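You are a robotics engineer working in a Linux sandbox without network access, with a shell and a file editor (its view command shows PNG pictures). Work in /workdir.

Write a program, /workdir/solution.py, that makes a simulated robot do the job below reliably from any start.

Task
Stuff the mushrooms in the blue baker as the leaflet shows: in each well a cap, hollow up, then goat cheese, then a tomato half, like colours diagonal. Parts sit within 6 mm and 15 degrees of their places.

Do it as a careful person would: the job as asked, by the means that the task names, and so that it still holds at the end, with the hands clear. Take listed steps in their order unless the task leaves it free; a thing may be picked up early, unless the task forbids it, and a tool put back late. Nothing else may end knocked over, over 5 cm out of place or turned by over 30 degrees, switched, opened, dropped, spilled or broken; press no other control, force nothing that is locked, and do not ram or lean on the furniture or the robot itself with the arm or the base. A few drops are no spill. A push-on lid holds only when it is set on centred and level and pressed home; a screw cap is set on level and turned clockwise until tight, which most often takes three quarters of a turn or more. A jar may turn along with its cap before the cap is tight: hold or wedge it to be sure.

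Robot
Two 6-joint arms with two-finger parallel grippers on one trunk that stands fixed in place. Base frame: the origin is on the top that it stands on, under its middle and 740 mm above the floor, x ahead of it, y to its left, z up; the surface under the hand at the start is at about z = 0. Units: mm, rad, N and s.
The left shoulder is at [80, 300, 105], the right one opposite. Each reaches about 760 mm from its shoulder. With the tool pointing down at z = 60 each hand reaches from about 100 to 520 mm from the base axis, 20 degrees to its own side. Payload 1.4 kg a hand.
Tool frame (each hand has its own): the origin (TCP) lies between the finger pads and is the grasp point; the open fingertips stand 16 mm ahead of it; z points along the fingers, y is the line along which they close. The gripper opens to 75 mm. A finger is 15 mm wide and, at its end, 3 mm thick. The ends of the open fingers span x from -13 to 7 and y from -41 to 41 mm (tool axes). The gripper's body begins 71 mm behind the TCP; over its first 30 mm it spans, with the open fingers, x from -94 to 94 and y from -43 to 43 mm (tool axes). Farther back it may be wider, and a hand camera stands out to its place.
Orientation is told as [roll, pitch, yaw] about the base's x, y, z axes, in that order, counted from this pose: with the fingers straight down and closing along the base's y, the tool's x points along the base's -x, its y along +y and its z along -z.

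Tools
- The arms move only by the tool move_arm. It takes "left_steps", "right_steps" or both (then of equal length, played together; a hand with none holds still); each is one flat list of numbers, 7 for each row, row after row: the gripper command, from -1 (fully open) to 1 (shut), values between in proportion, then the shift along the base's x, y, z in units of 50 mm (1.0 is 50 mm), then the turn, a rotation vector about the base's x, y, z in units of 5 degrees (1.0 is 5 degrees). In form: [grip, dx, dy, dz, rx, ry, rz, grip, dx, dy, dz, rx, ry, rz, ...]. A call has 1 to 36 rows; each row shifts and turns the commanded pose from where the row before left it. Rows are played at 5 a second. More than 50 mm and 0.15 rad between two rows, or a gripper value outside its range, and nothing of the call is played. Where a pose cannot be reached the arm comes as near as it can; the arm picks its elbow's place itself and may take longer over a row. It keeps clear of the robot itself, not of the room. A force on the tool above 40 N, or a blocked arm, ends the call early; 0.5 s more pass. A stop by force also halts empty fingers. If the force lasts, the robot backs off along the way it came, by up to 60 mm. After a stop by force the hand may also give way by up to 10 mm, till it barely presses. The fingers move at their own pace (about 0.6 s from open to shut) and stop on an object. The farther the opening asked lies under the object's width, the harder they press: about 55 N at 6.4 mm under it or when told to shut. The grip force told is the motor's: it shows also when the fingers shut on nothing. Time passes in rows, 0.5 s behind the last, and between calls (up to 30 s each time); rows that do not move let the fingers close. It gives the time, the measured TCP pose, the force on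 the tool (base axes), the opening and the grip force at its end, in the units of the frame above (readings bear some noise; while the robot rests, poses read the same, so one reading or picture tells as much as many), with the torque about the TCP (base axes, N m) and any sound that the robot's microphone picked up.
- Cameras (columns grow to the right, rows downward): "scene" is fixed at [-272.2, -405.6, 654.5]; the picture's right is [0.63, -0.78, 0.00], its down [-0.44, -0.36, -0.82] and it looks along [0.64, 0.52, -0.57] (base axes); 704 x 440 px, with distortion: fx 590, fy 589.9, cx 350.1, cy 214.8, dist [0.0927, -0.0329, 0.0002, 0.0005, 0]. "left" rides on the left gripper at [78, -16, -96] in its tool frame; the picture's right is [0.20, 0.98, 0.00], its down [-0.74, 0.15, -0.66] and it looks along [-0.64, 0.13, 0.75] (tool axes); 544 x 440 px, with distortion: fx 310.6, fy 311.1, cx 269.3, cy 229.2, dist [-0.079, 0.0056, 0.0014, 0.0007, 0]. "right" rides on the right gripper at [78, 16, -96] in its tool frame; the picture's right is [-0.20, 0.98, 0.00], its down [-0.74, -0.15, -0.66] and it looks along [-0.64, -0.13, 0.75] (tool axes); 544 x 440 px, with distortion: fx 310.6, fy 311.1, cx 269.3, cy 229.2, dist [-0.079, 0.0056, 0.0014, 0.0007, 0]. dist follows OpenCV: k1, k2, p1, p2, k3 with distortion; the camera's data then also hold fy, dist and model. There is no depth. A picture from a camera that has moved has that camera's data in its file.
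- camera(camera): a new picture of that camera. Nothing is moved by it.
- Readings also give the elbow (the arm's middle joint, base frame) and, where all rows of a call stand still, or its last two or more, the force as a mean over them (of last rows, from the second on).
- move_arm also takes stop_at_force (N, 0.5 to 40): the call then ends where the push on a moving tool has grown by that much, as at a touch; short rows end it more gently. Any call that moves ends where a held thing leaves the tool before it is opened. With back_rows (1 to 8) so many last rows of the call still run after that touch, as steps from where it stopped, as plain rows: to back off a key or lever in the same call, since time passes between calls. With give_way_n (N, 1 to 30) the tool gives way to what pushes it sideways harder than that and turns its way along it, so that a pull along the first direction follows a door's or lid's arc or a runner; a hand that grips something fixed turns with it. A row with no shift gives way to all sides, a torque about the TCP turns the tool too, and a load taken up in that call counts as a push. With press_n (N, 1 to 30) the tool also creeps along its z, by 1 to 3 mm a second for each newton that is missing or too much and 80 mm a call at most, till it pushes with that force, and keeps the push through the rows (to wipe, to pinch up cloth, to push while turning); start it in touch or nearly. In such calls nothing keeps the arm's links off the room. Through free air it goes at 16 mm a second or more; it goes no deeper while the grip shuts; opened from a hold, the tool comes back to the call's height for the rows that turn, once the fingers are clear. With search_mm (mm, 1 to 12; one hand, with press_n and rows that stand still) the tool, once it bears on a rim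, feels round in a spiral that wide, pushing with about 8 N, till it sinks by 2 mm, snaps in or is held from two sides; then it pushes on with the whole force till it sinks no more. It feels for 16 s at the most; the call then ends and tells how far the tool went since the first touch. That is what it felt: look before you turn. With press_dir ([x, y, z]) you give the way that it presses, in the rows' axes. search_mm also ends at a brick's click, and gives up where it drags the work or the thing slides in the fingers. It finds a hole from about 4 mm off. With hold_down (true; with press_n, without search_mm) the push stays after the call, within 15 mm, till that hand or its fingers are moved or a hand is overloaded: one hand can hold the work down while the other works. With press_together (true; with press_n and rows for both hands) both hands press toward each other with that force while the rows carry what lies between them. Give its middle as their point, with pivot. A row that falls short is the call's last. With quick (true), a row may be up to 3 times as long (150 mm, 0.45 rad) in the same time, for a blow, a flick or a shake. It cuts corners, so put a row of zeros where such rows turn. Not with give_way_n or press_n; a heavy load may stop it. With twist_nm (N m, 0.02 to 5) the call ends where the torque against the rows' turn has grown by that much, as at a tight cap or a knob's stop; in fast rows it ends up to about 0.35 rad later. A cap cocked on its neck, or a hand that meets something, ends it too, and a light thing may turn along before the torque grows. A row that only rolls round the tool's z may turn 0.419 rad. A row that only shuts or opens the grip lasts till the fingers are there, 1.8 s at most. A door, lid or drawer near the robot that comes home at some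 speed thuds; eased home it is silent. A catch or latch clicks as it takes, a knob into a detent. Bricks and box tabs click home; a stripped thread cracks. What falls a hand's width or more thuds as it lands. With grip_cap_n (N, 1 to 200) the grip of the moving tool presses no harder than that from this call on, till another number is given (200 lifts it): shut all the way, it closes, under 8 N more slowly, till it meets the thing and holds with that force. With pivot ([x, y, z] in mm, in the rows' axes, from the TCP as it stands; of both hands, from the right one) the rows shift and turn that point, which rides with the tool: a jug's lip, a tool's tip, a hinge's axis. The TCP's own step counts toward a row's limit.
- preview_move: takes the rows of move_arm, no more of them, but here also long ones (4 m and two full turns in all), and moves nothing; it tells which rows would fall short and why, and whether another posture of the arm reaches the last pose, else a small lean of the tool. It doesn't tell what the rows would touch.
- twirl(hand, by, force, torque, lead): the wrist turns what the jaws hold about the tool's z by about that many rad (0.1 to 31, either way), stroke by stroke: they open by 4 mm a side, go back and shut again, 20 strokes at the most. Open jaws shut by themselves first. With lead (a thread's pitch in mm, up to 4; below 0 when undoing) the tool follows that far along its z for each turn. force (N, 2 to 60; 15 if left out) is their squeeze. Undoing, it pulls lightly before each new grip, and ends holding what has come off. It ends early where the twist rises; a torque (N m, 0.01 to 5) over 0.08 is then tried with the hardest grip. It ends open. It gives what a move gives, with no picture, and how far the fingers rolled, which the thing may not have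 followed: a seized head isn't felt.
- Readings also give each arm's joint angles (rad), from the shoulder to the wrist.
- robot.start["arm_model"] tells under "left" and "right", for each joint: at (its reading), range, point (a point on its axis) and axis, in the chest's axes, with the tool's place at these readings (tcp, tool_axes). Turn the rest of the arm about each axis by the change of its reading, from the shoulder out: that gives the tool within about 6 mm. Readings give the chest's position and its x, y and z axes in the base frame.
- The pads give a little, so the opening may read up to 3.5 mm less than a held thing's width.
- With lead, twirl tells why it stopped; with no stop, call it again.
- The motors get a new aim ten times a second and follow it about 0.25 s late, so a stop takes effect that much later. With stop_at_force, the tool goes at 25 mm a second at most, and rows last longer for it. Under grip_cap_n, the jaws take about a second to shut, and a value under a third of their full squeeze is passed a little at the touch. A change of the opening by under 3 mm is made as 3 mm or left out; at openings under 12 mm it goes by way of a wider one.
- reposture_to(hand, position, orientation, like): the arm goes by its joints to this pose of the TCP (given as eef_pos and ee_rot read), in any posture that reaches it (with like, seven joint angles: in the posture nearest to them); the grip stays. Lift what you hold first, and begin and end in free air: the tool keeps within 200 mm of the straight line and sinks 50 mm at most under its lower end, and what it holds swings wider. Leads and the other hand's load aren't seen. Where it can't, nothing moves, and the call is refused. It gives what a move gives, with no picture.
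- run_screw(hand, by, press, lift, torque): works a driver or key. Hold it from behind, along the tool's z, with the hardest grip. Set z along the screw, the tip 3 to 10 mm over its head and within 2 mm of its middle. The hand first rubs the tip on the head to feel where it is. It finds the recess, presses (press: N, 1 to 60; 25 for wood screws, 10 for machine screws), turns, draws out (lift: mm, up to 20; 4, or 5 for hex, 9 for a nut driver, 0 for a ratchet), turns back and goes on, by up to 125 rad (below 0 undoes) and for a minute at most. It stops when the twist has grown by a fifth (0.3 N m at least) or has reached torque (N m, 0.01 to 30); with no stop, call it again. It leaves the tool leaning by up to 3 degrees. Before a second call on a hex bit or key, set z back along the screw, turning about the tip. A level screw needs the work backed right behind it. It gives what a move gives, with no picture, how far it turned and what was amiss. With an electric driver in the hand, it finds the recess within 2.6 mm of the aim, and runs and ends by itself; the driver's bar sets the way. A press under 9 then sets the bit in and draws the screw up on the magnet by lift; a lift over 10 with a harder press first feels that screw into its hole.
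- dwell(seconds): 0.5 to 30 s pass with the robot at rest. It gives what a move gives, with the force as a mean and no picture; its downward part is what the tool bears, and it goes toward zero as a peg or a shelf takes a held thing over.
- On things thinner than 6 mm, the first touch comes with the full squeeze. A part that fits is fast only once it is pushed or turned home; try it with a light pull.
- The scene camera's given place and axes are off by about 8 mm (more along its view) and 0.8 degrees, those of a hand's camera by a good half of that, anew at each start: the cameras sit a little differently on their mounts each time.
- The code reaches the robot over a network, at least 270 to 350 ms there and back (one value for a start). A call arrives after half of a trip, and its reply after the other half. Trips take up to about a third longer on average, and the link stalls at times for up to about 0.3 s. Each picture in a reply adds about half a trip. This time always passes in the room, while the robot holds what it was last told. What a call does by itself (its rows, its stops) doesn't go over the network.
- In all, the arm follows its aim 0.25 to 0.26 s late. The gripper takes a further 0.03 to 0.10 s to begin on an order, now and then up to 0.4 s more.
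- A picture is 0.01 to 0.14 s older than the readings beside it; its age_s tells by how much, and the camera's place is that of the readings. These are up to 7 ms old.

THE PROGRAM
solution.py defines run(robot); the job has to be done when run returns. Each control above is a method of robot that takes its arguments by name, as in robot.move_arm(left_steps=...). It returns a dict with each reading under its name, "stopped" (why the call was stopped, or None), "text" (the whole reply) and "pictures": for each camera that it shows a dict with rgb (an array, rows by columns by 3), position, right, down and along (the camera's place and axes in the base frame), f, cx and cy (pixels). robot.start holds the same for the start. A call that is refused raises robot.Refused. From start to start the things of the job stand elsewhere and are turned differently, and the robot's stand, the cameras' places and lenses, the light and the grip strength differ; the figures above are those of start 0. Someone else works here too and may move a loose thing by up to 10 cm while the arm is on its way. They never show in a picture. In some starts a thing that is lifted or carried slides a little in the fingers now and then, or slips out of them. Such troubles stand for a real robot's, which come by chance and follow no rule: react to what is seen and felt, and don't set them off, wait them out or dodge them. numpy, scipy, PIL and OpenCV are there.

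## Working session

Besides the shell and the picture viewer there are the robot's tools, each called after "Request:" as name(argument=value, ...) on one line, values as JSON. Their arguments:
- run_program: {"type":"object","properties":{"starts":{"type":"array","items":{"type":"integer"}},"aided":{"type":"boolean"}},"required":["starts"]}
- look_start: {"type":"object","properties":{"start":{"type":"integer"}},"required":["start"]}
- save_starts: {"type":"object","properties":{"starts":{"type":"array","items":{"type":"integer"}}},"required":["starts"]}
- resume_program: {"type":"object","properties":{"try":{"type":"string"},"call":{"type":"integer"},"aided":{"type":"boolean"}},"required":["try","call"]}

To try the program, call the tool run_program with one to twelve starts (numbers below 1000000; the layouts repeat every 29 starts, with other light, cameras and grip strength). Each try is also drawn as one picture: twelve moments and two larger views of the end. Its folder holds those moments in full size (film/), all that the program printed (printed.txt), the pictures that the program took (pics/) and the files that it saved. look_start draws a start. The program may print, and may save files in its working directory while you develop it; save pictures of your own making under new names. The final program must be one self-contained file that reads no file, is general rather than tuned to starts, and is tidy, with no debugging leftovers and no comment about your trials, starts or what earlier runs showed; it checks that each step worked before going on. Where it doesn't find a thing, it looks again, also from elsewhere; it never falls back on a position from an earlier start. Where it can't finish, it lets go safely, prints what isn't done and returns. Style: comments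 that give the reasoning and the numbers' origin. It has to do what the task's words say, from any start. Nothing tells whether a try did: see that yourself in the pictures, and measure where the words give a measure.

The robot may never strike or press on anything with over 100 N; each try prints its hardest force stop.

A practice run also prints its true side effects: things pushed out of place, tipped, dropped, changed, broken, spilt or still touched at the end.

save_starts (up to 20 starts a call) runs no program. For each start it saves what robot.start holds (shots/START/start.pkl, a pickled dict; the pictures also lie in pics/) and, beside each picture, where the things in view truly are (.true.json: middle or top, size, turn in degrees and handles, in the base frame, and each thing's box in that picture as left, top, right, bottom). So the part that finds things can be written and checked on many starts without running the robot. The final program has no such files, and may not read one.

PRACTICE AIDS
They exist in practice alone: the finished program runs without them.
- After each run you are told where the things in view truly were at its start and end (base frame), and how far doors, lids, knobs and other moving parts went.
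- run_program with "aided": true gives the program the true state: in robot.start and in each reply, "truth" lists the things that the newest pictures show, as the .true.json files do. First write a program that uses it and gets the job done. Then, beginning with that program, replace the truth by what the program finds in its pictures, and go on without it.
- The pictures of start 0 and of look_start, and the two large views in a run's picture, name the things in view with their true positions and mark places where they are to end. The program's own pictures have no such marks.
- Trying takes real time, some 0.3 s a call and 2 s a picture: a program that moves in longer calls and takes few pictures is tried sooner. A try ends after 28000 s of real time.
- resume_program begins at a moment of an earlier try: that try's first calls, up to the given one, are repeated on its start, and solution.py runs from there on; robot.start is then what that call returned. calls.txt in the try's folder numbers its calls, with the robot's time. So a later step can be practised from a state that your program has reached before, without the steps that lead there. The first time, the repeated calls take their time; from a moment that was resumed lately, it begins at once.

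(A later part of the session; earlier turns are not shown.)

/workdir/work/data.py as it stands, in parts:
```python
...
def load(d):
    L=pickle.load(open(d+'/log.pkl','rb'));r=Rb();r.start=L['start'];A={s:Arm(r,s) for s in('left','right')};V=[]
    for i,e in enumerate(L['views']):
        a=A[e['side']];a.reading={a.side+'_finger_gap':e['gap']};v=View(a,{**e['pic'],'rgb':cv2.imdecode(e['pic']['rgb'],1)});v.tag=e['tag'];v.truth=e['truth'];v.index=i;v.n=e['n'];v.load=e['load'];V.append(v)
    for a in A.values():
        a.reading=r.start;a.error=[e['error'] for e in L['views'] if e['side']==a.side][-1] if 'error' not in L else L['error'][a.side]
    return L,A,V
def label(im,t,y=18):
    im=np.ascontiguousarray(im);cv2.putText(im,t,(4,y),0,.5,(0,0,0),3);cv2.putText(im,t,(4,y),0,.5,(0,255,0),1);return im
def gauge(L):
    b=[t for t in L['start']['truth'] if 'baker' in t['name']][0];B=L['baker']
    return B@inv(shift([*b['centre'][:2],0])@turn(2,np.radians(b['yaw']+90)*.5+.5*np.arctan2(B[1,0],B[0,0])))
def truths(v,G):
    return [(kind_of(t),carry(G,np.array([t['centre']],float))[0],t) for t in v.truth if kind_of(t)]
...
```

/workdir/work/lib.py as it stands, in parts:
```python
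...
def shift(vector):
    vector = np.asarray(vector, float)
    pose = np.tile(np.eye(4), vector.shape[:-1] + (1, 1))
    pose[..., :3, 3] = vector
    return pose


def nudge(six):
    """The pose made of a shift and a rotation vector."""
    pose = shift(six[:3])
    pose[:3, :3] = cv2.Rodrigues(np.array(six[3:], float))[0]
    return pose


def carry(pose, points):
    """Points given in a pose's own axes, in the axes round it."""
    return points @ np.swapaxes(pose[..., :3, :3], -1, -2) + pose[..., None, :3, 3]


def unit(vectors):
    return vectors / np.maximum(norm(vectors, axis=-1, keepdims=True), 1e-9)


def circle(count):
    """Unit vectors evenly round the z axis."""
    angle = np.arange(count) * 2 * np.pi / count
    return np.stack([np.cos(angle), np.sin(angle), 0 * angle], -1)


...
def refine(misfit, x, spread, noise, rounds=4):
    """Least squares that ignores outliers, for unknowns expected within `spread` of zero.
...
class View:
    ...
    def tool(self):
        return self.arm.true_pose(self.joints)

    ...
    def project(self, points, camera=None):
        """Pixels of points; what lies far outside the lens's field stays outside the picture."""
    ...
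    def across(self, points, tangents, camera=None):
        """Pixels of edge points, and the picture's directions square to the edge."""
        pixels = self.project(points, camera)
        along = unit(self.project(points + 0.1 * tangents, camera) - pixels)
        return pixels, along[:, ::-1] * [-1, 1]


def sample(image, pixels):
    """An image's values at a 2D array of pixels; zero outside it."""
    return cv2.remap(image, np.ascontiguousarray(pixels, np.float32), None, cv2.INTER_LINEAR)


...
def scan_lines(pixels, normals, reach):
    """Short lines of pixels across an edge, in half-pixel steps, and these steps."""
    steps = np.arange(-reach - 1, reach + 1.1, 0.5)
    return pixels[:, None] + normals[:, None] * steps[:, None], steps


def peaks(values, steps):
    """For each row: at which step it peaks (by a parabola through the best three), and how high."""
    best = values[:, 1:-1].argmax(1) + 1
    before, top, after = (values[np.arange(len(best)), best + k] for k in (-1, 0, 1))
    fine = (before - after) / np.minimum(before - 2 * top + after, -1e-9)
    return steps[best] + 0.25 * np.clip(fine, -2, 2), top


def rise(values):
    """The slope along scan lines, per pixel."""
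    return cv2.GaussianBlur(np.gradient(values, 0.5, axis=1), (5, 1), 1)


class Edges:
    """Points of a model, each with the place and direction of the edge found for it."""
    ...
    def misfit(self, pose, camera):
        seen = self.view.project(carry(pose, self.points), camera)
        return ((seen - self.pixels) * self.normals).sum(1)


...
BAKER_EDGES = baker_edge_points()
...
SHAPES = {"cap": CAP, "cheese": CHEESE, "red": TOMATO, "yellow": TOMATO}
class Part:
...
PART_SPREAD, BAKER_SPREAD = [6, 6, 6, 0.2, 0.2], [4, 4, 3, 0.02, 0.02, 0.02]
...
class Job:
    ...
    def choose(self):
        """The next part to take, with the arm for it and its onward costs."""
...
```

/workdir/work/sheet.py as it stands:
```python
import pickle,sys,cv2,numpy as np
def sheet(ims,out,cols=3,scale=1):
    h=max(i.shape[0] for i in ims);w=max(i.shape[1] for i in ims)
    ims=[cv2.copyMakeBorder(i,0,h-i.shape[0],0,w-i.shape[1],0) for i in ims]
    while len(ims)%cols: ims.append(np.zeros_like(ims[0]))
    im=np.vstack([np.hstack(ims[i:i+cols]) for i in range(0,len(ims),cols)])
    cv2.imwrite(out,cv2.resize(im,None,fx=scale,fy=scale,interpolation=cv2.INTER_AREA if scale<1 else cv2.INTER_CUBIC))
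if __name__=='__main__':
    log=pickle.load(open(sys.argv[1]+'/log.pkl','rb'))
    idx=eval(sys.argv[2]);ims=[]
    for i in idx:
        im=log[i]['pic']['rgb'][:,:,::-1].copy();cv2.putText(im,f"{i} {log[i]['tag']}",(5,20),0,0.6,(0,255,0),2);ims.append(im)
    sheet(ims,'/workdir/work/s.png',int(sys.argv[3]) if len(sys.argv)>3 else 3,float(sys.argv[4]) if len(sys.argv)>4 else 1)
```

Request:
run_program(starts=[3,26], aided=true)

```text
start 3: the program ran to its end; ended at 1843 s after 1125 calls; force stops 0; side effects: none; picture: runs/018_start3/film.png
truly, at the start (base frame, mm): blue mushroom baker middle [325.0, 69.0, 8.0], turned -90.0 degrees; mushroom cap middle [341.0, 428.0, 12.0], turned -125.0 degrees; goat cheese round middle [348.0, -131.0, 17.0], turned -109.0 degrees; red tomato half middle [124.0, 83.0, 11.0], turned -14.0 degrees; mushroom cap middle [451.0, 395.0, 12.0], turned -58.0 degrees; goat cheese round middle [477.0, -264.0, 10.0], turned 102.0 degrees; yellow tomato half middle [205.0, -118.0, 18.0], turned -78.0 degrees; mushroom cap middle [178.0, 230.0, 12.0], turned 6.0 degrees; goat cheese round middle [386.0, -203.0, 10.0], turned 5.0 degrees; yellow tomato half middle [146.0, 12.0, 11.0], turned 161.0 degrees; mushroom cap middle [328.0, 232.0, 24.0], turned 90.0 degrees; goat cheese round middle [146.0, -157.0, 10.0], turned 26.0 degrees; red tomato half middle [266.0, -159.0, 18.0], turned 126.0 degrees; red probe lead middle [377.0, -309.0, 2.0]; small maple board middle [333.0, 281.0, 6.0], turned -89.0 degrees; yellow probe lead middle [377.0, -389.0, 2.0]
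truly, at the end (base frame, mm): blue mushroom baker middle [325.0, 69.0, 8.0], turned -90.0 degrees; mushroom cap middle [365.0, 27.0, 18.0], turned -153.0 degrees; goat cheese round middle [366.0, 28.0, 31.0], turned -109.0 degrees; red tomato half middle [366.0, 113.0, 52.0], turned 32.0 degrees; mushroom cap middle [284.0, 32.0, 18.0], turned -102.0 degrees; goat cheese round middle [365.0, 111.0, 31.0], turned 140.0 degrees; yellow tomato half middle [282.0, 112.0, 52.0], turned -58.0 degrees; mushroom cap middle [278.0, 112.0, 18.0], turned 22.0 degrees; goat cheese round middle [287.0, 31.0, 31.0], turned 50.0 degrees; yellow tomato half middle [365.0, 28.0, 52.0], turned -169.0 degrees; mushroom cap middle [367.0, 112.0, 18.0], turned 76.0 degrees; goat cheese round middle [280.0, 112.0, 31.0], turned 67.0 degrees; red tomato half middle [275.0, 24.0, 52.0], turned -84.0 degrees; yellow plug middle [231.0, -370.0, 6.0], turned 90.0 degrees; red probe middle [247.0, -330.0, 6.0], turned 90.0 degrees; yellow probe middle [247.0, -410.0, 6.0], turned 90.0 degrees
 seen where it lay
Setback: stopped in row 9 (left hand): the held thing left the tool; the commanded pose is now the measured one
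Setback: the baker wasn't seen where it stood
Setback: the cap sits askew
Setback: the layer doesn't look right
Setback: the baker wasn't seen where it stood
Setback: the baker wasn't seen where it stood
Setback: the cheese sits askew
Setback: the cheese wasn't seen where it lay
Setback: the baker wasn't seen where it stood
Setback: the baker wasn't seen where it stood
Setback: the baker wasn't seen where it stood
Setback: the baker wasn't seen where it stood
Setback: the baker wasn't seen where it stood
Setback: the baker wasn't seen where it stood
Setback: the baker wasn't seen where it stood
Setback: the cheese sits askew
Setback: the cheese isn't in the fingers
Setback: the cheese isn't in the fingers
Setback: the baker wasn't seen where it stood
Setback: the baker wasn't seen where it stood
Setback: the baker wasn't seen where it stood
Setback: the baker wasn't seen where it stood
Setback: the baker wasn't seen where it stood
Setback: the baker wasn't seen where it stood
Setback: the baker wasn't seen where it stood
Setback: the baker wasn't seen where it stood
Setback: the baker wasn't seen where it stood
Setback: the baker wasn't seen where it stood
Setback: the baker wasn't seen where it stood
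Setback: the baker wasn't seen where it stood
Setback: the baker wasn't seen where it stood
Setback: the baker wasn't seen where it stood
Setback: the baker wasn't seen where it stood
Setback: the baker wasn't seen where it stood
Setback: the baker wasn't seen where it stood
Setback: the baker wasn't seen where it stood
Setback: the baker wasn't seen where it stood
Setback: the baker wasn't seen where it stood
Setback: the layer doesn't look right
Setback: the baker wasn't seen where it stood
Setback: the baker wasn't seen where it stood
Setback: the baker wasn't seen where it stood
Setback: the layer doesn't look right
Setback: the red wasn't seen where it lay
Setback: the red wasn't seen where it lay
Setback: the red wasn't seen where it lay
Setback: the baker wasn't seen where it stood
Setback: the red wasn't seen where it lay
Setback: the red wasn't seen where it lay
Setback: no more of red is to be seen
Setback: no more of red is to be seen
Setback: the red wasn't seen where it lay
Setback: the red wasn't seen where it lay
Setback: no more of red is to be seen
Not done. Layers in the four wells: [3, 2, 3, 3]
cpu 83 views 320

start 26: the program ran to its end; ended at 692 s after 453 calls; force stops 0; side effects: baby cap is still touched; picture: runs/018_start26/film.png
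truly, at the start (base frame, mm): blue mushroom baker middle [361.0, 80.0, 8.0], turned -87.0 degrees; mushroom cap middle [458.0, 353.0, 12.0], turned 57.0 degrees; goat cheese round middle [299.0, -140.0, 17.0], turned -27.0 degrees; red tomato half middle [319.0, -206.0, 11.0], turned 152.0 degrees; mushroom cap middle [173.0, 331.0, 12.0], turned 133.0 degrees; goat cheese round middle [229.0, -120.0, 17.0], turned 87.0 degrees; yellow tomato half middle [57.0, -97.0, 11.0], turned -91.0 degrees; mushroom cap middle [283.0, 373.0, 24.0], turned 76.0 degrees; goat cheese round middle [248.0, -228.0, 10.0], turned 8.0 degrees; yellow tomato half middle [168.0, 103.0, 11.0], turned 173.0 degrees; mushroom cap middle [159.0, 201.0, 12.0], turned -86.0 degrees; goat cheese round middle [473.0, -181.0, 17.0], turned -160.0 degrees; red tomato half middle [379.0, -114.0, 18.0], turned 128.0 degrees; red probe lead middle [377.0, -309.0, 2.0]; small maple board middle [318.0, 295.0, 6.0], turned -91.0 degrees; yellow probe lead middle [377.0, -389.0, 2.0]
truly, at the end (base frame, mm): blue mushroom baker middle [361.0, 80.0, 8.0], turned -87.0 degrees; mushroom cap middle [315.0, 118.0, 18.0], turned 45.0 degrees; goat cheese round middle [299.0, -140.0, 17.0], turned -27.0 degrees; red tomato half middle [319.0, -206.0, 11.0], turned 152.0 degrees; mushroom cap middle [399.0, 121.0, 18.0], turned 138.0 degrees; goat cheese round middle [229.0, -120.0, 17.0], turned 87.0 degrees; yellow tomato half middle [57.0, -97.0, 11.0], turned -91.0 degrees; mushroom cap middle [323.0, 35.0, 18.0], turned 19.0 degrees; goat cheese round middle [248.0, -228.0, 10.0], turned 8.0 degrees; yellow tomato half middle [168.0, 103.0, 11.0], turned 173.0 degrees; mushroom cap middle [299.0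, 147.0, 188.0], turned 134.0 degrees; goat cheese round middle [473.0, -181.0, 17.0], turned -160.0 degrees; red tomato half middle [379.0, -114.0, 18.0], turned 128.0 degrees; red probe middle [247.0, -330.0, 6.0], turned 90.0 degrees; yellow plug middle [231.0, -370.0, 6.0], turned 90.0 degrees; yellow probe middle [247.0, -410.0, 6.0], turned 90.0 degrees
Setback: the cap wasn't seen where it lay
Setback: the cap wasn't seen where it lay
Setback: the baker wasn't seen where it stood
Setback: the baker wasn't seen where it stood
Setback: the baker wasn't seen where it stood
Setback: the baker wasn't seen where it stood
Setback: the baker wasn't seen where it stood
Setback: the baker wasn't seen where it stood
Setback: the baker wasn't seen where it stood
Setback: the baker wasn't seen where it stood
Setback: the baker wasn't seen where it stood
Setback: the baker wasn't seen where it stood
Setback: the baker wasn't seen where it stood
Setback: the baker wasn't seen where it stood
Setback: the baker wasn't seen where it stood
Setback: the baker wasn't seen where it stood
Setback: the baker wasn't seen where it stood
Setback: the baker wasn't seen where it stood
Setback: the baker wasn't seen where it stood
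Setback: the baker wasn't seen where it stood
Setback: the baker wasn't seen where it stood
Setback: the baker wasn't seen where it stood
Setback: the baker wasn't seen where it stood
Setback: the baker wasn't seen where it stood
Setback: the baker wasn't seen where it stood
Setback: the baker wasn't seen where it stood
Setback: the baker wasn't seen where it stood
Setback: the baker wasn't seen where it stood
Setback: the baker wasn't seen where it stood
Not done. Layers in the four wells: [1, 1, 0, 1]
cpu 23 views 134
```

```bash
cd /workdir && cut -c1-130 runs/018_start3/notes.txt | head -120
```

```text
LOOSE [('red', [263.0, -158.0, 14.0]), ('cheese', [383.0, -203.0, 9.0]), ('yellow', [144.0, 12.0, 12.0]), ('cheese', [345.0, -130.
PICK 44 left cap [324.9 231.8  18.4] lean 1
  fit v22 cap (array([1.2, 1.7, 1.7]), 'lean', 1, 'z', 10.0) gap 74.9
  fit v23 cap (array([0.5, 0.2, 0.7]), 'lean', 1, 'z', 10.7) gap 74.9
DELIVER 61 left
  fit v24 cap (array([ 0.1,  1.2, -1.2]), 'lean', 2, 'z', 45.5) gap 57.1
  fit v25 cap (array([-0.1,  0.1,  0. ]), 'lean', 2, 'z', 11.3) gap 57.1
  fit v26 cap (array([-1.8, -0.7, -0.6]), 'lean', 1, 'z', 7.6) gap 67.2
ACCEPT 77 True 0 (array([-0.8, -2.6,  6. ]), 1)
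PICK 77 left cap [171.  228.5   8.8] lean 2
  fit v28 cap (array([ 2.7, -0.3, -0.5]), 'lean', 3, 'z', -2.6) gap 72.0
  fit v29 cap (array([0.6, 0.6, 0.8]), 'lean', 1, 'z', -1.8) gap 72.0
DELIVER 90 left
  fit v30 cap (array([-0.1,  0.4, -0.3]), 'lean', 1, 'z', 42.3) gap 57.1
  fit v31 cap (array([-0.4, -0. ,  0.5]), 'lean', 1, 'z', 12.9) gap 57.1
  fit v32 cap (array([-1.7,  0. ,  1.5]), 'lean', 2, 'z', 6.6) gap 67.2
ACCEPT 105 True 3 (array([-1.8,  0.3,  6. ]), 0)
PICK 105 left cap [446.5 395.7  10.5] lean 3
  fit v34 cap (array([ 1.2, -0.9, -1.2]), 'lean', 1, 'z', -0.6) gap 72.0
  fit v35 cap (array([0.7, 0.1, 0.7]), 'lean', 1, 'z', 0.1) gap 72.0
DELIVER 117 left
  fit v36 cap (array([ 2. , -0.7, -1.5]), 'lean', 1, 'z', 42.9) gap 56.4
  fit v37 cap (array([ 0. ,  0.1, -0. ]), 'lean', 1, 'z', 13.0) gap 56.4
  fit v38 cap (array([-2.4,  1.1,  0.5]), 'lean', 1, 'z', 7.9) gap 67.2
ACCEPT 133 True 1 (array([-1.6,  2. ,  6. ]), 0)
PICK 133 left cap [338.7 428.6  10.6] lean 1
  fit v40 cap (array([ 0.5, -0.6,  0.6]), 'lean', 2, 'z', -1.3) gap 72.0
  fit v41 cap (array([1.1, 0.1, 0.1]), 'lean', 2, 'z', -1.2) gap 72.0
DELIVER 145 left
  fit v42 cap (array([ 0.3,  1.3, -0.7]), 'lean', 2, 'z', 46.8) gap 57.1
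  fit v43 cap (array([ 0. ,  0.1, -0. ]), 'lean', 2, 'z', 16.3) gap 57.1
RECOVER 157 the baker wasn't seen where it stood
DELIVER 158 left
  fit v45 cap (array([ 0. , -0.1, -0.1]), 'lean', 1, 'z', 44.1) gap 57.1
  fit v46 cap (array([-0. ,  0.1,  0. ]), 'lean', 1, 'z', 14.0) gap 57.1
RECOVER 171 the baker wasn't seen where it stood
DELIVER 172 left
  fit v48 cap (array([ 0.1,  0.1, -1. ]), 'lean', 1, 'z', 45.9) gap 57.1
  fit v49 cap (array([-0. , -0.1,  0.1]), 'lean', 1, 'z', 13.1) gap 57.1
RECOVER 182 the baker wasn't seen where it stood
DELIVER 183 left
  fit v51 cap (array([ 0.1,  0. , -0.1]), 'lean', 1, 'z', 46.2) gap 57.1
  fit v52 cap (array([-0.1,  0. , -0.1]), 'lean', 0, 'z', 13.8) gap 57.1
RECOVER 191 the baker wasn't seen where it stood
DELIVER 192 left
STOPPED 193 move_arm stopped in row 26 (left hand): the held thing left the tool; the commanded pose is now the measured one
RECOVER 193 stopped in row 26 (left hand): the held thing left the tool; the commanded pose is now the measured one
PICK 195 left cap [341.9  90.5  42.7] lean 0
  fit v55 cap None gap 73.2
RECOVER 199 the cap wasn't seen where it lay
PICK 200 left cap [326.8  84.   21.6] lean 26
  fit v57 cap (array([0.1, 0.5, 7.6]), 'lean', 31, 'z', 24.2) gap 73.2
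  fit v58 cap (array([1.1, 1. , 0.3]), 'lean', 32, 'z', 24.6) gap 73.2
DELIVER 212 left
  fit v59 cap (array([-0.1,  0.7, -2. ]), 'lean', 3, 'z', 46.5) gap 57.6
  fit v60 cap (array([-0.1,  0.2,  0. ]), 'lean', 2, 'z', 12.7) gap 57.6
STOPPED 220 move_arm stopped in row 9 (left hand): the held thing left the tool; the commanded pose is now the measured one
RECOVER 220 stopped in row 9 (left hand): the held thing left the tool; the commanded pose is now the measured one
PICK 222 left cap [314.3  87.1  27.1] lean 0
ACCEPT 224 False 2 
  fit v62 cap (array([ 1.1, -0.7,  2.9]), 'lean', 11, 'z', 18.7) gap 73.0
  fit v63 cap (array([ 1.8,  1.1, -0.5]), 'lean', 11, 'z', 18.3) gap 73.0
DELIVER 233 left
  fit v64 cap (array([ 2.8, -1.2, -2.9]), 'lean', 0, 'z', 45.4) gap 53.3
  fit v65 cap (array([ 0.7, -0.7, -0.5]), 'lean', 1, 'z', 13.0) gap 53.0
RECOVER 241 the baker wasn't seen where it stood
DELIVER 242 left
  fit v67 cap (array([ 0.6, -1. ,  0.3]), 'lean', 6, 'z', 45.1) gap 53.3
  fit v68 cap (array([-0.3,  1.1, -1.5]), 'lean', 3, 'z', 13.2) gap 53.3
  fit v69 cap (array([-2.6, -3.8, -1.9]), 'lean', 1, 'z', 6.5) gap 67.2
ACCEPT 265 False 2 
RECOVER 265 the cap sits askew
PICK 265 left cap [362.4  25.7  18.6] lean 0
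ACCEPT 267 True 2 (array([-1.6, -1.9,  4.9]), 1)
  fit v71 cap (array([1.6, 4.2, 1.4]), 'lean', 2, 'z', 7.4) gap 74.9
ACCEPT 269 True 0 (array([ 0.8, -0. ,  6. ]), 2)
  fit v71 cap (array([ 0. ,  0.6, -0.5]), 'lean', 2, 'z', 5.5) gap 74.9
ACCEPT 269 True 1 (array([-2.2,  1.7,  6. ]), 1)
  fit v71 cap (array([ 0.7, -0.7, -0.9]), 'lean', 1, 'z', 4.0) gap 74.9
ACCEPT 269 False 2 
  fit v71 cap (array([-1.1,  1.3,  0.1]), 'lean', 1, 'z', 6.1) gap 74.9
ACCEPT 269 True 3 (array([-3. ,  0.3,  6. ]), 1)
RECOVER 269 the layer doesn't look right
PICK 269 left cap [362.9  23.6  16.1] lean 1
ACCEPT 271 False 2 
  fit v73 cap (array([1.2, 2.7, 2.5]), 'lean', 1, 'z', 6.0) gap 72.0
  fit v74 cap (array([1.1, 0.3, 0.6]), 'lean', 1, 'z', 6.5) gap 72.0
DELIVER 283 left
  fit v75 cap (array([-0.1,  2.9, -0.1]), 'lean', 1, 'z', 43.8) gap 54.2
  fit v76 cap (array([ 1.5,  0.9, -2.4]), 'lean', 3, 'z', 13.3) gap 54.2
RECOVER 293 the baker wasn't seen where it stood
DELIVER 294 left
  fit v78 cap (array([-0.1,  0. , -0.1]), 'lean', 1, 'z', 50.5) gap 55.2
  fit v79 cap (array([-0.3, -0.7,  1.1]), 'lean', 2, 'z', 16.6) gap 55.2
  fit v80 cap (array([-1.9, -0.8, -3. ]), 'lean', 1, 'z', 6.7) gap 67.2
RECOVER 318 the baker wasn't seen where it stood
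PICK 318 left cap [362.8  28.7  18.8] lean 0
ACCEPT 320 True 2 (array([-1.8, -0.7,  5.6]), 1)
  fit v83 cap (array([0.5, 1.1, 1.2]), 'lean', 3, 'z', 7.2) gap 74.9
ACCEPT 322 True 0 (array([ 1.3, -0.2,  6. ]), 3)
  fit v83 cap (array([ 0.3,  0.7, -0.6]), 'lean', 2, 'z', 5.4) gap 74.9
ACCEPT 322 True 1 (array([-2.3,  1.6,  6. ]), 2)
  fit v83 cap (array([ 1.1,  1.2, -0.5]), 'lean', 1, 'z', 5.2) gap 74.9
ACCEPT 322 True 2 (array([-1.3, -0.4,  6. ]), 1)
  fit v83 cap (array([0.6, 0.9, 0.8]), 'lean', 2, 'z', 6.8) gap 74.9
ACCEPT 322 True 3 (array([-3. ,  0.1,  6. ]), 2)
PICK 322 left cheese [ 345.3 -129.5   16.2] lean 2
  fit v85 cheese (array([-1.6, -1.4,  1.2]), 'lean', 2, 'z', 14.0) gap 60.0
  fit v86 cheese (array([ 0.6, -0.3, -2.3]), 'lean', 2, 'z', 11.7) gap 48.0
DELIVER 333 left
  fit v87 cheese (array([ 0.5,  1.1, -0.1]), 'lean', 2, 'z', 44.0) gap 31.2
  fit v88 cheese (array([ 0. , -0.4,  0.7]), 'lean', 1, 'z', 35.9) gap 31.2
  fit v89 cheese (array([-0.5,  0.8,  2.1]), 'lean', 2, 'z', 25.8) gap 42.2
ACCEPT 351 True 2 (array([-2.1,  0.1, 22.5]), 1)
PICK 351 left cheese [ 382.4 -202.3   14.4] lean 1
  fit v91 cheese (array([ 3.6, -3. , -1. ]), 'lean', 1, 'z', 3.9) gap 48.0
  fit v92 cheese (array([3.3, 0.8, 0.8]), 'lean', 1, 'z', 4.7) gap 48.0
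DELIVER 367 left
  fit v93 cheese (array([0.7, 0.6, 0.8]), 'lean', 0, 'z', 49.6) gap 31.2
  fit v94 cheese (array([-0.1,  0.3,  0.1]), 'lean', 0, 'z', 37.1) gap 31.2
```

View /workdir/runs/018_start3/film.png

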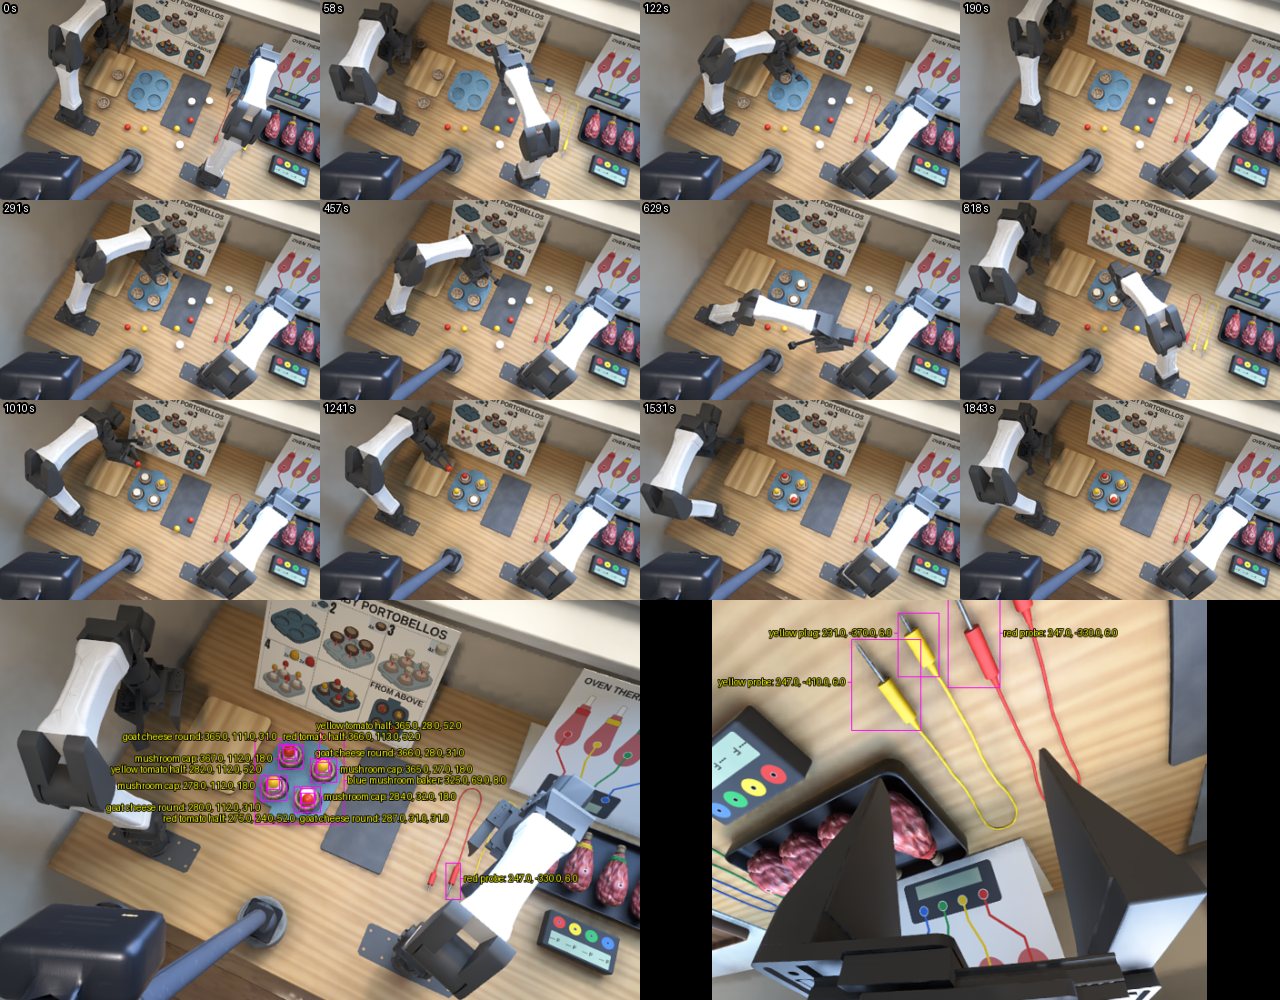

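```bash
cd /workdir && sed -n '120,400p' runs/018_start3/notes.txt | cut -c1-100 | sed 's/array//; s/lean//; s/[(),]//g' | grep -v "^DELIVER" | awk '{printf "%s | ", $0} NR%3==0 {print ""}' | cut -c1-260 | head -110
```

```text
  fit v94 cheese [-0.1  0.3  0.1] '' 0 'z' 37.1 gap 31.2 |   fit v95 cheese [-1.2 -0.2 -3.3] '' 1 'z' 21.2 gap 42.2 | ACCEPT 387 False 1  | 
RECOVER 387 the cheese sits askew | PICK 387 left cheese [281.3  25.3  31.2]  0 | RECOVER 389 the cheese wasn't seen where it lay | 
PICK 389 left cheese [ 140.7 -155.8   15. ]  3 |   fit v98 cheese [-0.3 -2.7 -2.9] '' 1 'z' 3.1 gap 48.0 |   fit v99 cheese [ 0.2 -0.2  0.4] '' 1 'z' 3.5 gap 48.0 | 
  fit v100 cheese None gap 48.0 |   fit v101 cheese [-0.9  0.9  1.3] '' 4 'z' 51.5 gap 32.2 |   fit v102 cheese [-1.2  0.2  1. ] '' 3 'z' 33.4 gap 32.2 | 
RECOVER 414 the baker wasn't seen where it stood |   fit v104 cheese [-0.3 -0.1  0.2] '' 1 'z' 47.4 gap 32.2 |   fit v105 cheese [ 0.1 -0.  -0. ] '' 1 'z' 32.6 gap 32.2 | 
RECOVER 424 the baker wasn't seen where it stood |   fit v107 cheese [-0.4 -0.1 -0.1] '' 1 'z' 45.5 gap 32.2 | RECOVER 430 the baker wasn't seen where it stood | 
  fit v109 cheese [ 0.1  0.2 -0.2] '' 0 'z' 44.7 gap 32.2 | RECOVER 436 the baker wasn't seen where it stood |   fit v111 cheese [-0.5 -0.3  0.5] '' 1 'z' 51.5 gap 32.2 | 
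  fit v112 cheese [ 0.4  0.2 -0.3] '' 0 'z' 32.6 gap 32.2 | RECOVER 446 the baker wasn't seen where it stood |   fit v114 cheese [-0.1  0.1  0. ] '' 1 'z' 43.1 gap 32.2 | 
RECOVER 452 the baker wasn't seen where it stood |   fit v116 cheese [-0.1  0.3 -0.3] '' 1 'z' 46.5 gap 32.2 | RECOVER 458 the baker wasn't seen where it stood | 
  fit v118 cheese [-0.4 -0.5 -1.4] '' 2 'z' 47.7 gap 31.4 |   fit v119 cheese [0.  0.1 0.2] '' 1 'z' 33.9 gap 31.4 |   fit v120 cheese [ 1.3 -0.  -4.1] '' 4 'z' 21.9 gap 42.5 | 
ACCEPT 474 False 3  | RECOVER 474 the cheese sits askew | PICK 475 left cheese [277.2 111.1  31.8]  0 | 
ACCEPT 477 True 3 [-2.3  1.  21. ] 0 | PICK 477 right cheese [ 472.3 -267.2   13.9]  2 |   fit v123 cheese [1.2 0.5 0.5] '' 5 'z' -4.9 gap 48.0 | 
  fit v124 cheese [-0.1  0.4  1.1] '' 4 'z' -3.9 gap 48.0 |   fit v125 cheese [ 0.2 -0.2  1.7] '' 2 'z' 47.1 gap 31.7 |   fit v126 cheese [ 0.1 -0.2  0.4] '' 1 'z' 21.7 gap 31.7 | 
  fit v127 cheese [-0.3  0.9 -1.5] '' 4 'z' 6.4 gap 41.8 | PICK 509 right cheese [354.4 -86.8  16.4]  0 |   fit v129 cheese [-0.3 -0.9  1.8] '' 16 'z' 9.3 gap 55.7 | 
  fit v130 cheese [ 2.2 -2.7  4. ] '' 21 'z' 13.7 gap 46.8 |   fit v131 cheese [ 2.2 -1.4  0.9] '' 22 'z' 14.7 gap 46.8 | RECOVER 525 the cheese isn't in the fingers | 
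PICK 528 right cheese [354.1 -96.3  17. ]  0 |   fit v133 cheese [ 0.7 -1.8  0.7] '' 13 'z' 8.6 gap 55.7 |   fit v134 cheese [-0.1 -1.7  3.1] '' 18 'z' 11.9 gap 46.6 | 
  fit v135 cheese [ 1.6 -1.3  1. ] '' 19 'z' 13.0 gap 46.6 | RECOVER 542 the cheese isn't in the fingers | PICK 545 right cheese [ 348.9 -100.9   17. ]  0 | 
  fit v137 cheese [ 1.5 -0.8 -1.1] '' 2 'z' 4.5 gap 46.8 |   fit v138 cheese [-0.1 -0.5 -0.3] '' 2 'z' 4.3 gap 46.8 |   fit v139 cheese [ 0.2 -0.4  0. ] '' 4 'z' 51.9 gap 31.4 | 
  fit v140 cheese [ 0.3  1.1 -0.9] '' 9 'z' 34.4 gap 31.4 |   fit v141 cheese [0.1 0.6 0.1] '' 9 'z' 24.9 gap 42.5 | ACCEPT 577 True 0 [ 0.1  1.4 21.1] 8 | 
PICK 577 right cheese [281.3  25.3  31.2]  0 | ACCEPT 580 True 1 [-2.7 -0.9 21. ] 1 |   fit v143 cheese [-0.6 -0.5  2.6] '' 7 'z' 23.7 gap 74.9 | 
ACCEPT 583 True 0 [ 0.1  1.2 21.4] 7 |   fit v143 cheese [-0.2  1.2  2.7] '' 6 'z' 23.7 gap 74.9 | ACCEPT 583 True 1 [-4.3  0.  21.2] 6 | 
  fit v143 cheese [-0.1  2.6  2.5] '' 2 'z' 25.0 gap 74.9 | ACCEPT 583 True 2 [-1.6  2.7 22.4] 2 |   fit v143 cheese [ 1.1 -0.2  3.1] '' 3 'z' 24.1 gap 74.9 | 
ACCEPT 583 True 3 [-1.4  1.9 21.8] 4 | PICK 583 left yellow [143.2  12.6  10.6]  2 |   fit v145 yellow [-0.  -0.1  0.2] '' 1 'z' 1.6 gap 54.0 | 
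  fit v146 yellow [ 0.7  0.4 -2.1] '' 1 'z' -0.6 gap 38.9 |   fit v147 yellow [-0.2  0.6 -0.1] '' 2 'z' 68.0 gap 24.7 | RECOVER 599 the baker wasn't seen where it stood | 
  fit v149 yellow [-0.   0.  -0.1] '' 0 'z' 68.3 gap 24.7 | RECOVER 605 the baker wasn't seen where it stood |   fit v151 yellow [ 0.  -0.1  0.1] '' 1 'z' 64.4 gap 24.7 | 
  fit v152 yellow [-0.  -0.2  0.3] '' 1 'z' 50.7 gap 24.7 |   fit v153 yellow [-0.2  1.  -2.4] '' 3 'z' 41.6 gap 33.8 | ACCEPT 622 True 2 [-2.4  0.7 41. ] 1 | 
PICK 622 left red [121.7  81.5  12.8]  6 |   fit v155 red [ 1.9 -0.4  0. ] '' 3 'z' -1.2 gap 42.0 |   fit v156 red [ 0.8 -1.1  0.7] '' 1 'z' -0.5 gap 38.9 | 
  fit v157 red [-0.7  0.1  0.6] '' 1 'z' 70.2 gap 26.2 | RECOVER 641 the baker wasn't seen where it stood |   fit v159 red [ 0.   0.1 -0.2] '' 1 'z' 67.2 gap 26.2 | 
  fit v160 red [-0.  -0.   0.1] '' 1 'z' 49.2 gap 26.2 |   fit v161 red [-1.4  0.  -0.6] '' 2 'z' 41.2 gap 34.3 | ACCEPT 662 True 0 [-0.8  1.6 41. ] 1 | 
PICK 662 left yellow [ 202.6 -118.    15.8]  1 |   fit v163 yellow [1.1 0.8 0.4] '' 3 'z' 10.5 gap 50.6 |   fit v164 yellow [ 0.3  0.  -2.6] '' 1 'z' 7.9 gap 38.6 | 
  fit v165 yellow [-0.2  0.7  1.2] '' 1 'z' 71.3 gap 25.9 | RECOVER 678 the baker wasn't seen where it stood |   fit v167 yellow [-0.  -0.   0.1] '' 2 'z' 70.7 gap 25.9 | 
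RECOVER 684 the baker wasn't seen where it stood |   fit v169 yellow [ 0.   0.1 -0.1] '' 1 'z' 66.2 gap 25.9 | RECOVER 690 the baker wasn't seen where it stood | 
  fit v171 yellow [-0.1  0.  -0.1] '' 1 'z' 65.4 gap 25.9 |   fit v172 yellow [-0.4 -0.1  0.4] '' 2 'z' 47.8 gap 25.9 | RECOVER 699 the baker wasn't seen where it stood | 
  fit v174 yellow [ 0.2 -0.   0.1] '' 2 'z' 67.1 gap 25.9 | RECOVER 705 the baker wasn't seen where it stood |   fit v176 yellow [ 0.1  0.  -0.2] '' 0 'z' 64.8 gap 25.9 | 
RECOVER 711 the baker wasn't seen where it stood |   fit v178 yellow [ 0.  0. -0.] '' 1 'z' 66.2 gap 25.9 | RECOVER 717 the baker wasn't seen where it stood | 
  fit v180 yellow [ 0.6  0.8 -2.3] '' 3 'z' 63.1 gap 25.9 | RECOVER 723 the baker wasn't seen where it stood |   fit v182 yellow [-0.   0.1 -0.4] '' 0 'z' 70.2 gap 25.9 | 
RECOVER 728 the baker wasn't seen where it stood |   fit v184 yellow [ 0.1  0.2 -0.3] '' 2 'z' 71.2 gap 25.9 |   fit v185 yellow [-0.1 -0.2  0.4] '' 1 'z' 47.4 gap 25.9 | 
RECOVER 738 the baker wasn't seen where it stood |   fit v187 yellow [ 0.1  0.2 -0.5] '' 1 'z' 71.1 gap 25.9 | RECOVER 743 the baker wasn't seen where it stood | 
  fit v189 yellow [ 0.5  1.4 -1.5] '' 2 'z' 67.2 gap 25.9 | RECOVER 748 the baker wasn't seen where it stood |   fit v191 yellow [ 0.1  0.1 -0.2] '' 1 'z' 70.3 gap 25.9 | 
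RECOVER 753 the baker wasn't seen where it stood |   fit v193 yellow [-0.   0.2  0. ] '' 2 'z' 67.3 gap 25.9 |   fit v194 yellow [-0.2 -0.1  0.4] '' 2 'z' 46.6 gap 25.9 | 
  fit v195 yellow [-1.   0.  -2.3] '' 3 'z' 39.8 gap 33.8 | ACCEPT 770 True 3 [-0.2  1.6 41. ] 0 | PICK 770 left red [ 262.2 -159.7   20.8]  6 | 
  fit v197 red [-0.4  0.8  6. ] '' 3 'z' 16.0 gap 41.8 |   fit v198 red [-1.3 -0.5 -2.7] '' 2 'z' 13.2 gap 38.6 |   fit v199 red [1.8 3.5 1.1] '' 1 'z' 68.9 gap 25.9 | 
  fit v200 red [-0.3  0.2  0.4] '' 2 'z' 48.4 gap 25.9 | RECOVER 794 the baker wasn't seen where it stood |   fit v202 red [ 0.4  0.2 -1.1] '' 2 'z' 68.0 gap 25.9 | 
RECOVER 799 the baker wasn't seen where it stood |   fit v204 red [ 0.1  0.2 -0.2] '' 2 'z' 67.0 gap 25.9 | RECOVER 804 the baker wasn't seen where it stood | 
  fit v206 red [ 0.1  0.2 -0.4] '' 1 'z' 67.3 gap 25.9 | RECOVER 809 the baker wasn't seen where it stood |   fit v208 red [-0.1  0.   0.2] '' 1 'z' 70.6 gap 25.9 | 
  fit v209 red [-0.1  0.2  0.4] '' 3 'z' 49.0 gap 25.9 |   fit v210 red [-1.4  0.5 -0.9] '' 2 'z' 42.7 gap 33.8 | ACCEPT 828 True 1 [-2.7  0.3 41. ] 0 | 
  fit v211 red [ 0.2  1.4 -1.2] '' 4 'z' 39.8 gap 74.4 | ACCEPT 830 True 0 [-0.5  2.3 41. ] 4 |   fit v211 red [-0.4  0.6  0.2] '' 1 'z' 41.2 gap 74.4 | 
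ACCEPT 830 False 1  |   fit v211 yellow [ 1.1 -0.4 -1.9] '' 3 'z' 39.1 gap 74.4 | ACCEPT 830 True 2 [-2.   0.4 40.4] 3 | 
  fit v211 yellow [-1.3  1.1 -4. ] '' 2 'z' 37.0 gap 74.4 | ACCEPT 830 True 3 [-1.3  1.9 38.9] 2 | RECOVER 830 the layer doesn't look right | 
PICK 830 left red [276.7  26.8  51.7]  1 | ACCEPT 832 False 1  |   fit v213 red [ 3.   0.6 13.9] '' 25 'z' 36.4 gap 40.6 | 
  fit v214 red [0.2 2.3 2.4] '' 16 'z' 38.2 gap 40.6 |   fit v215 red [-0.2 -1.1  1.5] '' 14 'z' 39.6 gap 40.6 |   fit v216 red [0.8 0.3 0.6] '' 6 'z' 65.3 gap 25.2 | 
RECOVER 853 the baker wasn't seen where it stood |   fit v218 red [-0.8 -0.8  1.1] '' 5 'z' 67.5 gap 25.2 | RECOVER 859 the baker wasn't seen where it stood | 
  fit v220 red [-0.2  0.5  0.4] '' 4 'z' 69.7 gap 25.2 |   fit v221 red [-0.5  0.3  0.5] '' 6 'z' 48.3 gap 25.2 | RECOVER 868 the baker wasn't seen where it stood | 
  fit v223 red [ 0.2  0.1 -1.1] '' 1 'z' 66.3 gap 25.2 |   fit v224 red [-0.7 -0.4  1.8] '' 1 'z' 50.3 gap 25.2 |   fit v225 red [-1.5  0.8 -1.8] '' 2 'z' 43.2 gap 34.1 | 
ACCEPT 889 True 1 [-1.9 -2.1 41. ] 0 |   fit v226 red [-0.1  0.7 -1.5] '' 4 'z' 39.5 gap 74.9 | ACCEPT 891 True 0 [-0.5  2.4 41. ] 5 | 
  fit v226 red [-0.7  0.3  1.1] '' 2 'z' 42.1 gap 74.9 | ACCEPT 891 False 1  |   fit v226 yellow [ 0.3 -0.7 -2. ] '' 5 'z' 38.4 gap 74.9 | 
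ACCEPT 891 True 2 [-2.1  0.2 39.7] 5 |   fit v226 yellow [-1.2  0.5 -2.1] '' 1 'z' 36.7 gap 74.9 | ACCEPT 891 True 3 [-1.4  1.9 38.2] 1 | 
RECOVER 891 the layer doesn't look right | PICK 891 left red [277.2  24.2  52.7]  2 | ACCEPT 893 False 1  | 
  fit v228 red None gap 40.8 | RECOVER 895 the red wasn't seen where it lay | PICK 896 left red [272.4  19.3  28.8]  23 | 
ACCEPT 898 False 1  |   fit v230 red None gap 40.8 | RECOVER 900 the red wasn't seen where it lay | 
PICK 900 left red [275.4  21.   30.3]  38 | RECOVER 902 the red wasn't seen where it lay | PICK 904 left red [289.   18.9  24.3]  27 | 
ACCEPT 906 False 1  |   fit v234 red [ 8.6 -1.7  6.9] '' 37 'z' 29.3 gap 40.8 |   fit v235 red [-2.5  2.4  5.3] '' 36 'z' 34.5 gap 40.8 | 
  fit v236 red None gap 40.8 |   fit v237 red [-0.9  1.8  1.1] '' 7 'z' 66.4 gap 26.4 |   fit v238 red [-2.8 -1.1  1.4] '' 14 'z' 51.7 gap 26.4 | 
  fit v239 red [-7.4 -5.6 -1.6] '' 6 'z' 43.1 gap 34.3 | RECOVER 934 the baker wasn't seen where it stood | PICK 934 left red [272.5  23.7  53.6]  0 | 
RECOVER 936 the red wasn't seen where it lay | PICK 936 left red [272.5  23.7  53.6]  0 | RECOVER 938 the red wasn't seen where it lay | 
RECOVER 985 no more of red is to be seen | RECOVER 1025 no more of red is to be seen | PICK 1047 left red [272.8  19.   25.4]  39 | 
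RECOVER 1049 the red wasn't seen where it lay | PICK 1049 left red [272.8  19.   25.4]  39 | RECOVER 1051 the red wasn't seen where it lay | 
RECOVER 1097 no more of red is to be seen | 
```

```bash
cd /workdir && python3 work/data.py runs/018_start3 "[24,25,42,43,46,49,87,88,94]" 3 0.8
```

```text
(no output)
```

View /workdir/work/s.png

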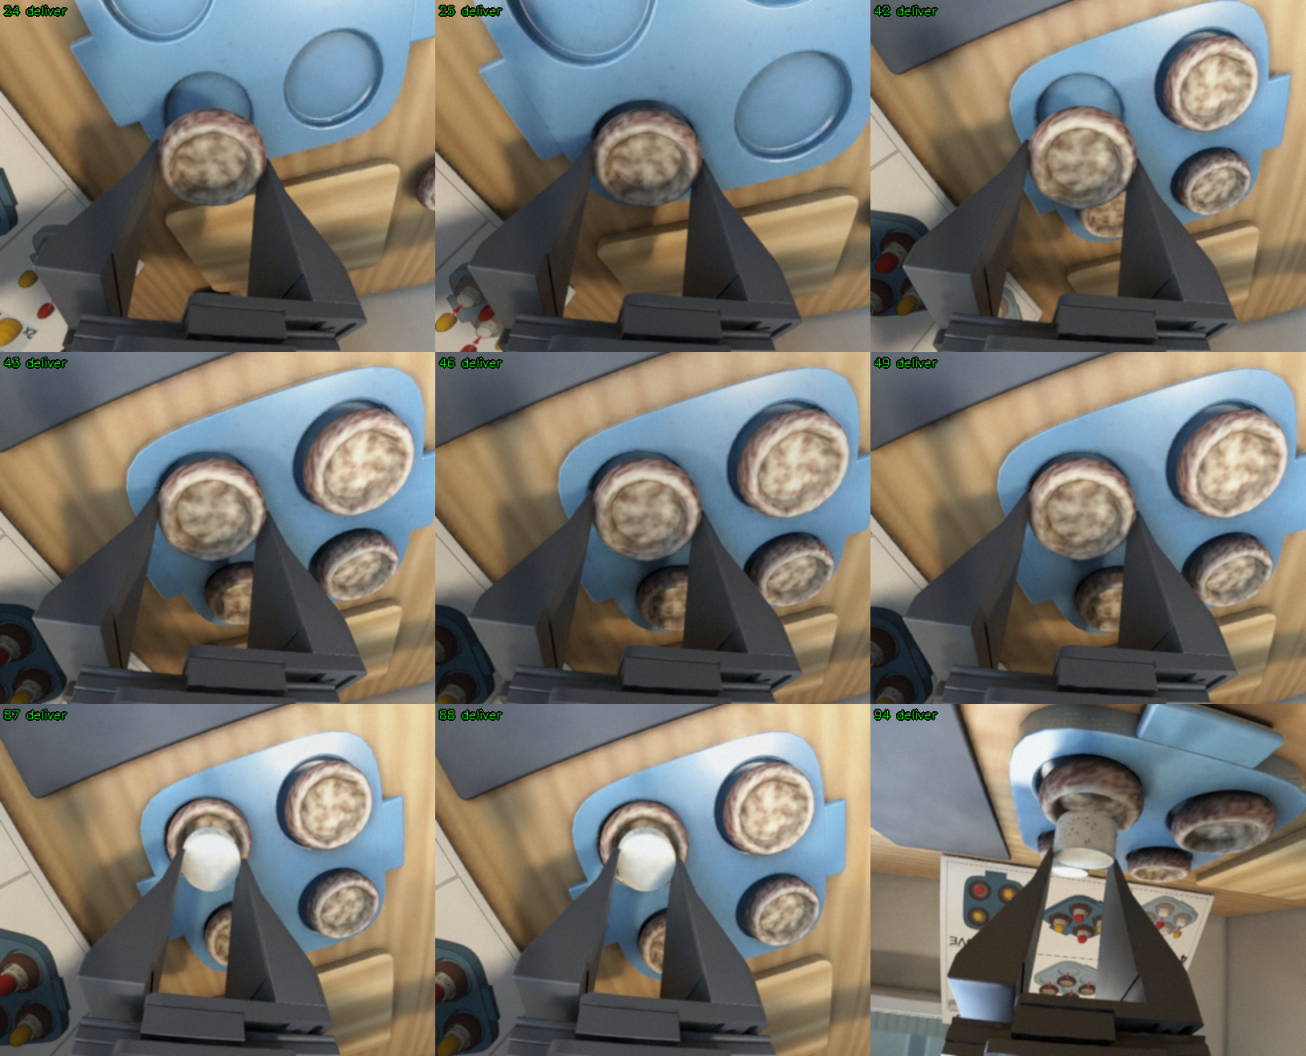

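```bash
cd /workdir/work && cat > b1.py <<'EOF'
from data import *
import lib
def hiding_truth(v,G):
    return [Part(k,shift(c-[0,0,SHAPES[k].height/2])).hull for k,c,_ in truths(v,G)]+([Part(v.load[0],v.tool@v.load[1]).hull] if v.load else [])
def dbg(view, guess, spread, reaches, hiding=()):
    points, outward, kind = BAKER_EDGES
    logs, clear, camera = view.logs, view.clear(hiding), view.camera
    bright, blue = logs.mean(2), logs[..., 2] - logs[..., 0]
    x = np.zeros(6);s=''
    for reach in reaches:
        pose = guess @ nudge(x)
        placed, out = carry(pose, points), outward @ pose[:3, :3].T
        pixels, normals = view.across(placed, np.cross([0, 0, 1], out), camera)
        facing = (unit(camera[:3, 3] - placed) * out).sum(1)
        shown = np.choose(kind, [facing < 0.15, facing < -0.15, facing < -0.05, facing > 0.15])
        lines, steps = scan_lines(pixels, normals, reach)
        shown &= sample(clear, lines).all(1)
        signal = np.choose(kind[:, None], [sample(bright, lines), -sample(bright, lines), -sample(blue, lines), -sample(blue, lines)])
        offset, strength = peaks(rise(signal), steps)
        good = shown & (strength > 0.025);s+=f' {good.sum()}/{shown.sum()}'
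        edges = Edges(view, points[good], (pixels + normals * offset[:, None])[good], normals[good])
        x = refine(lambda x: edges.misfit(guess @ nudge(x), camera), x, spread, max(0.5, reach / 5))
    m=abs(edges.misfit(guess @ nudge(x), camera))
    print(view.index,s,'agree',(m<1).sum(),(m<2).sum(),x*[1,1,1,57,57,57])
    return guess@nudge(x),edges,m
if __name__=='__main__':
    L,A,V=load(sys.argv[1]);G=gauge(L);ims=[]
    for i in eval(sys.argv[2]):
        v=V[i];P,e,m=dbg(v,L['baker'],BAKER_SPREAD,(10,8,6,4,3,2),hiding_truth(v,G))
        im=cv2.resize(v.rgb[:340,:,::-1],None,fx=2,fy=2,interpolation=cv2.INTER_CUBIC)
        for p in v.project(carry(P,BAKER_EDGES[0][BAKER_EDGES[2]>=2])): cv2.circle(im,tuple(np.int32((p*2+.5)*16)),16,(255,255,255),-1,16,4)
        for p,k in zip(e.pixels,m): cv2.circle(im,tuple(np.int32((p*2+.5)*16)),32,(0,255,0) if k<1 else (0,0,255),-1,16,4)
        ims.append(label(im,str(i)))
    sheet(ims,'/workdir/work/s.png',2,float(sys.argv[3]))
EOF
python3 b1.py ../runs/018_start3 "[43,102,107,147]" 0.75
```

```text
43  24/24 26/26 30/30 41/41 52/52 53/53 agree 37 49 [ 0.4  2.1  1.4 -1.2 -1.   0.7]
102  29/32 36/40 52/54 60/61 59/62 61/66 agree 50 54 [ 2.8 -0.   1.5 -0.5  0.8 -0.1]
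107  26/26 28/28 31/31 36/36 38/38 41/41 agree 41 41 [ 2.3  0.1 -0.6 -0.1  0.4 -0.1]
147  12/12 23/23 30/30 42/42 43/43 51/51 agree 50 51 [ 0.8  1.6 -0.5 -0.5  0.3  0.2]
```

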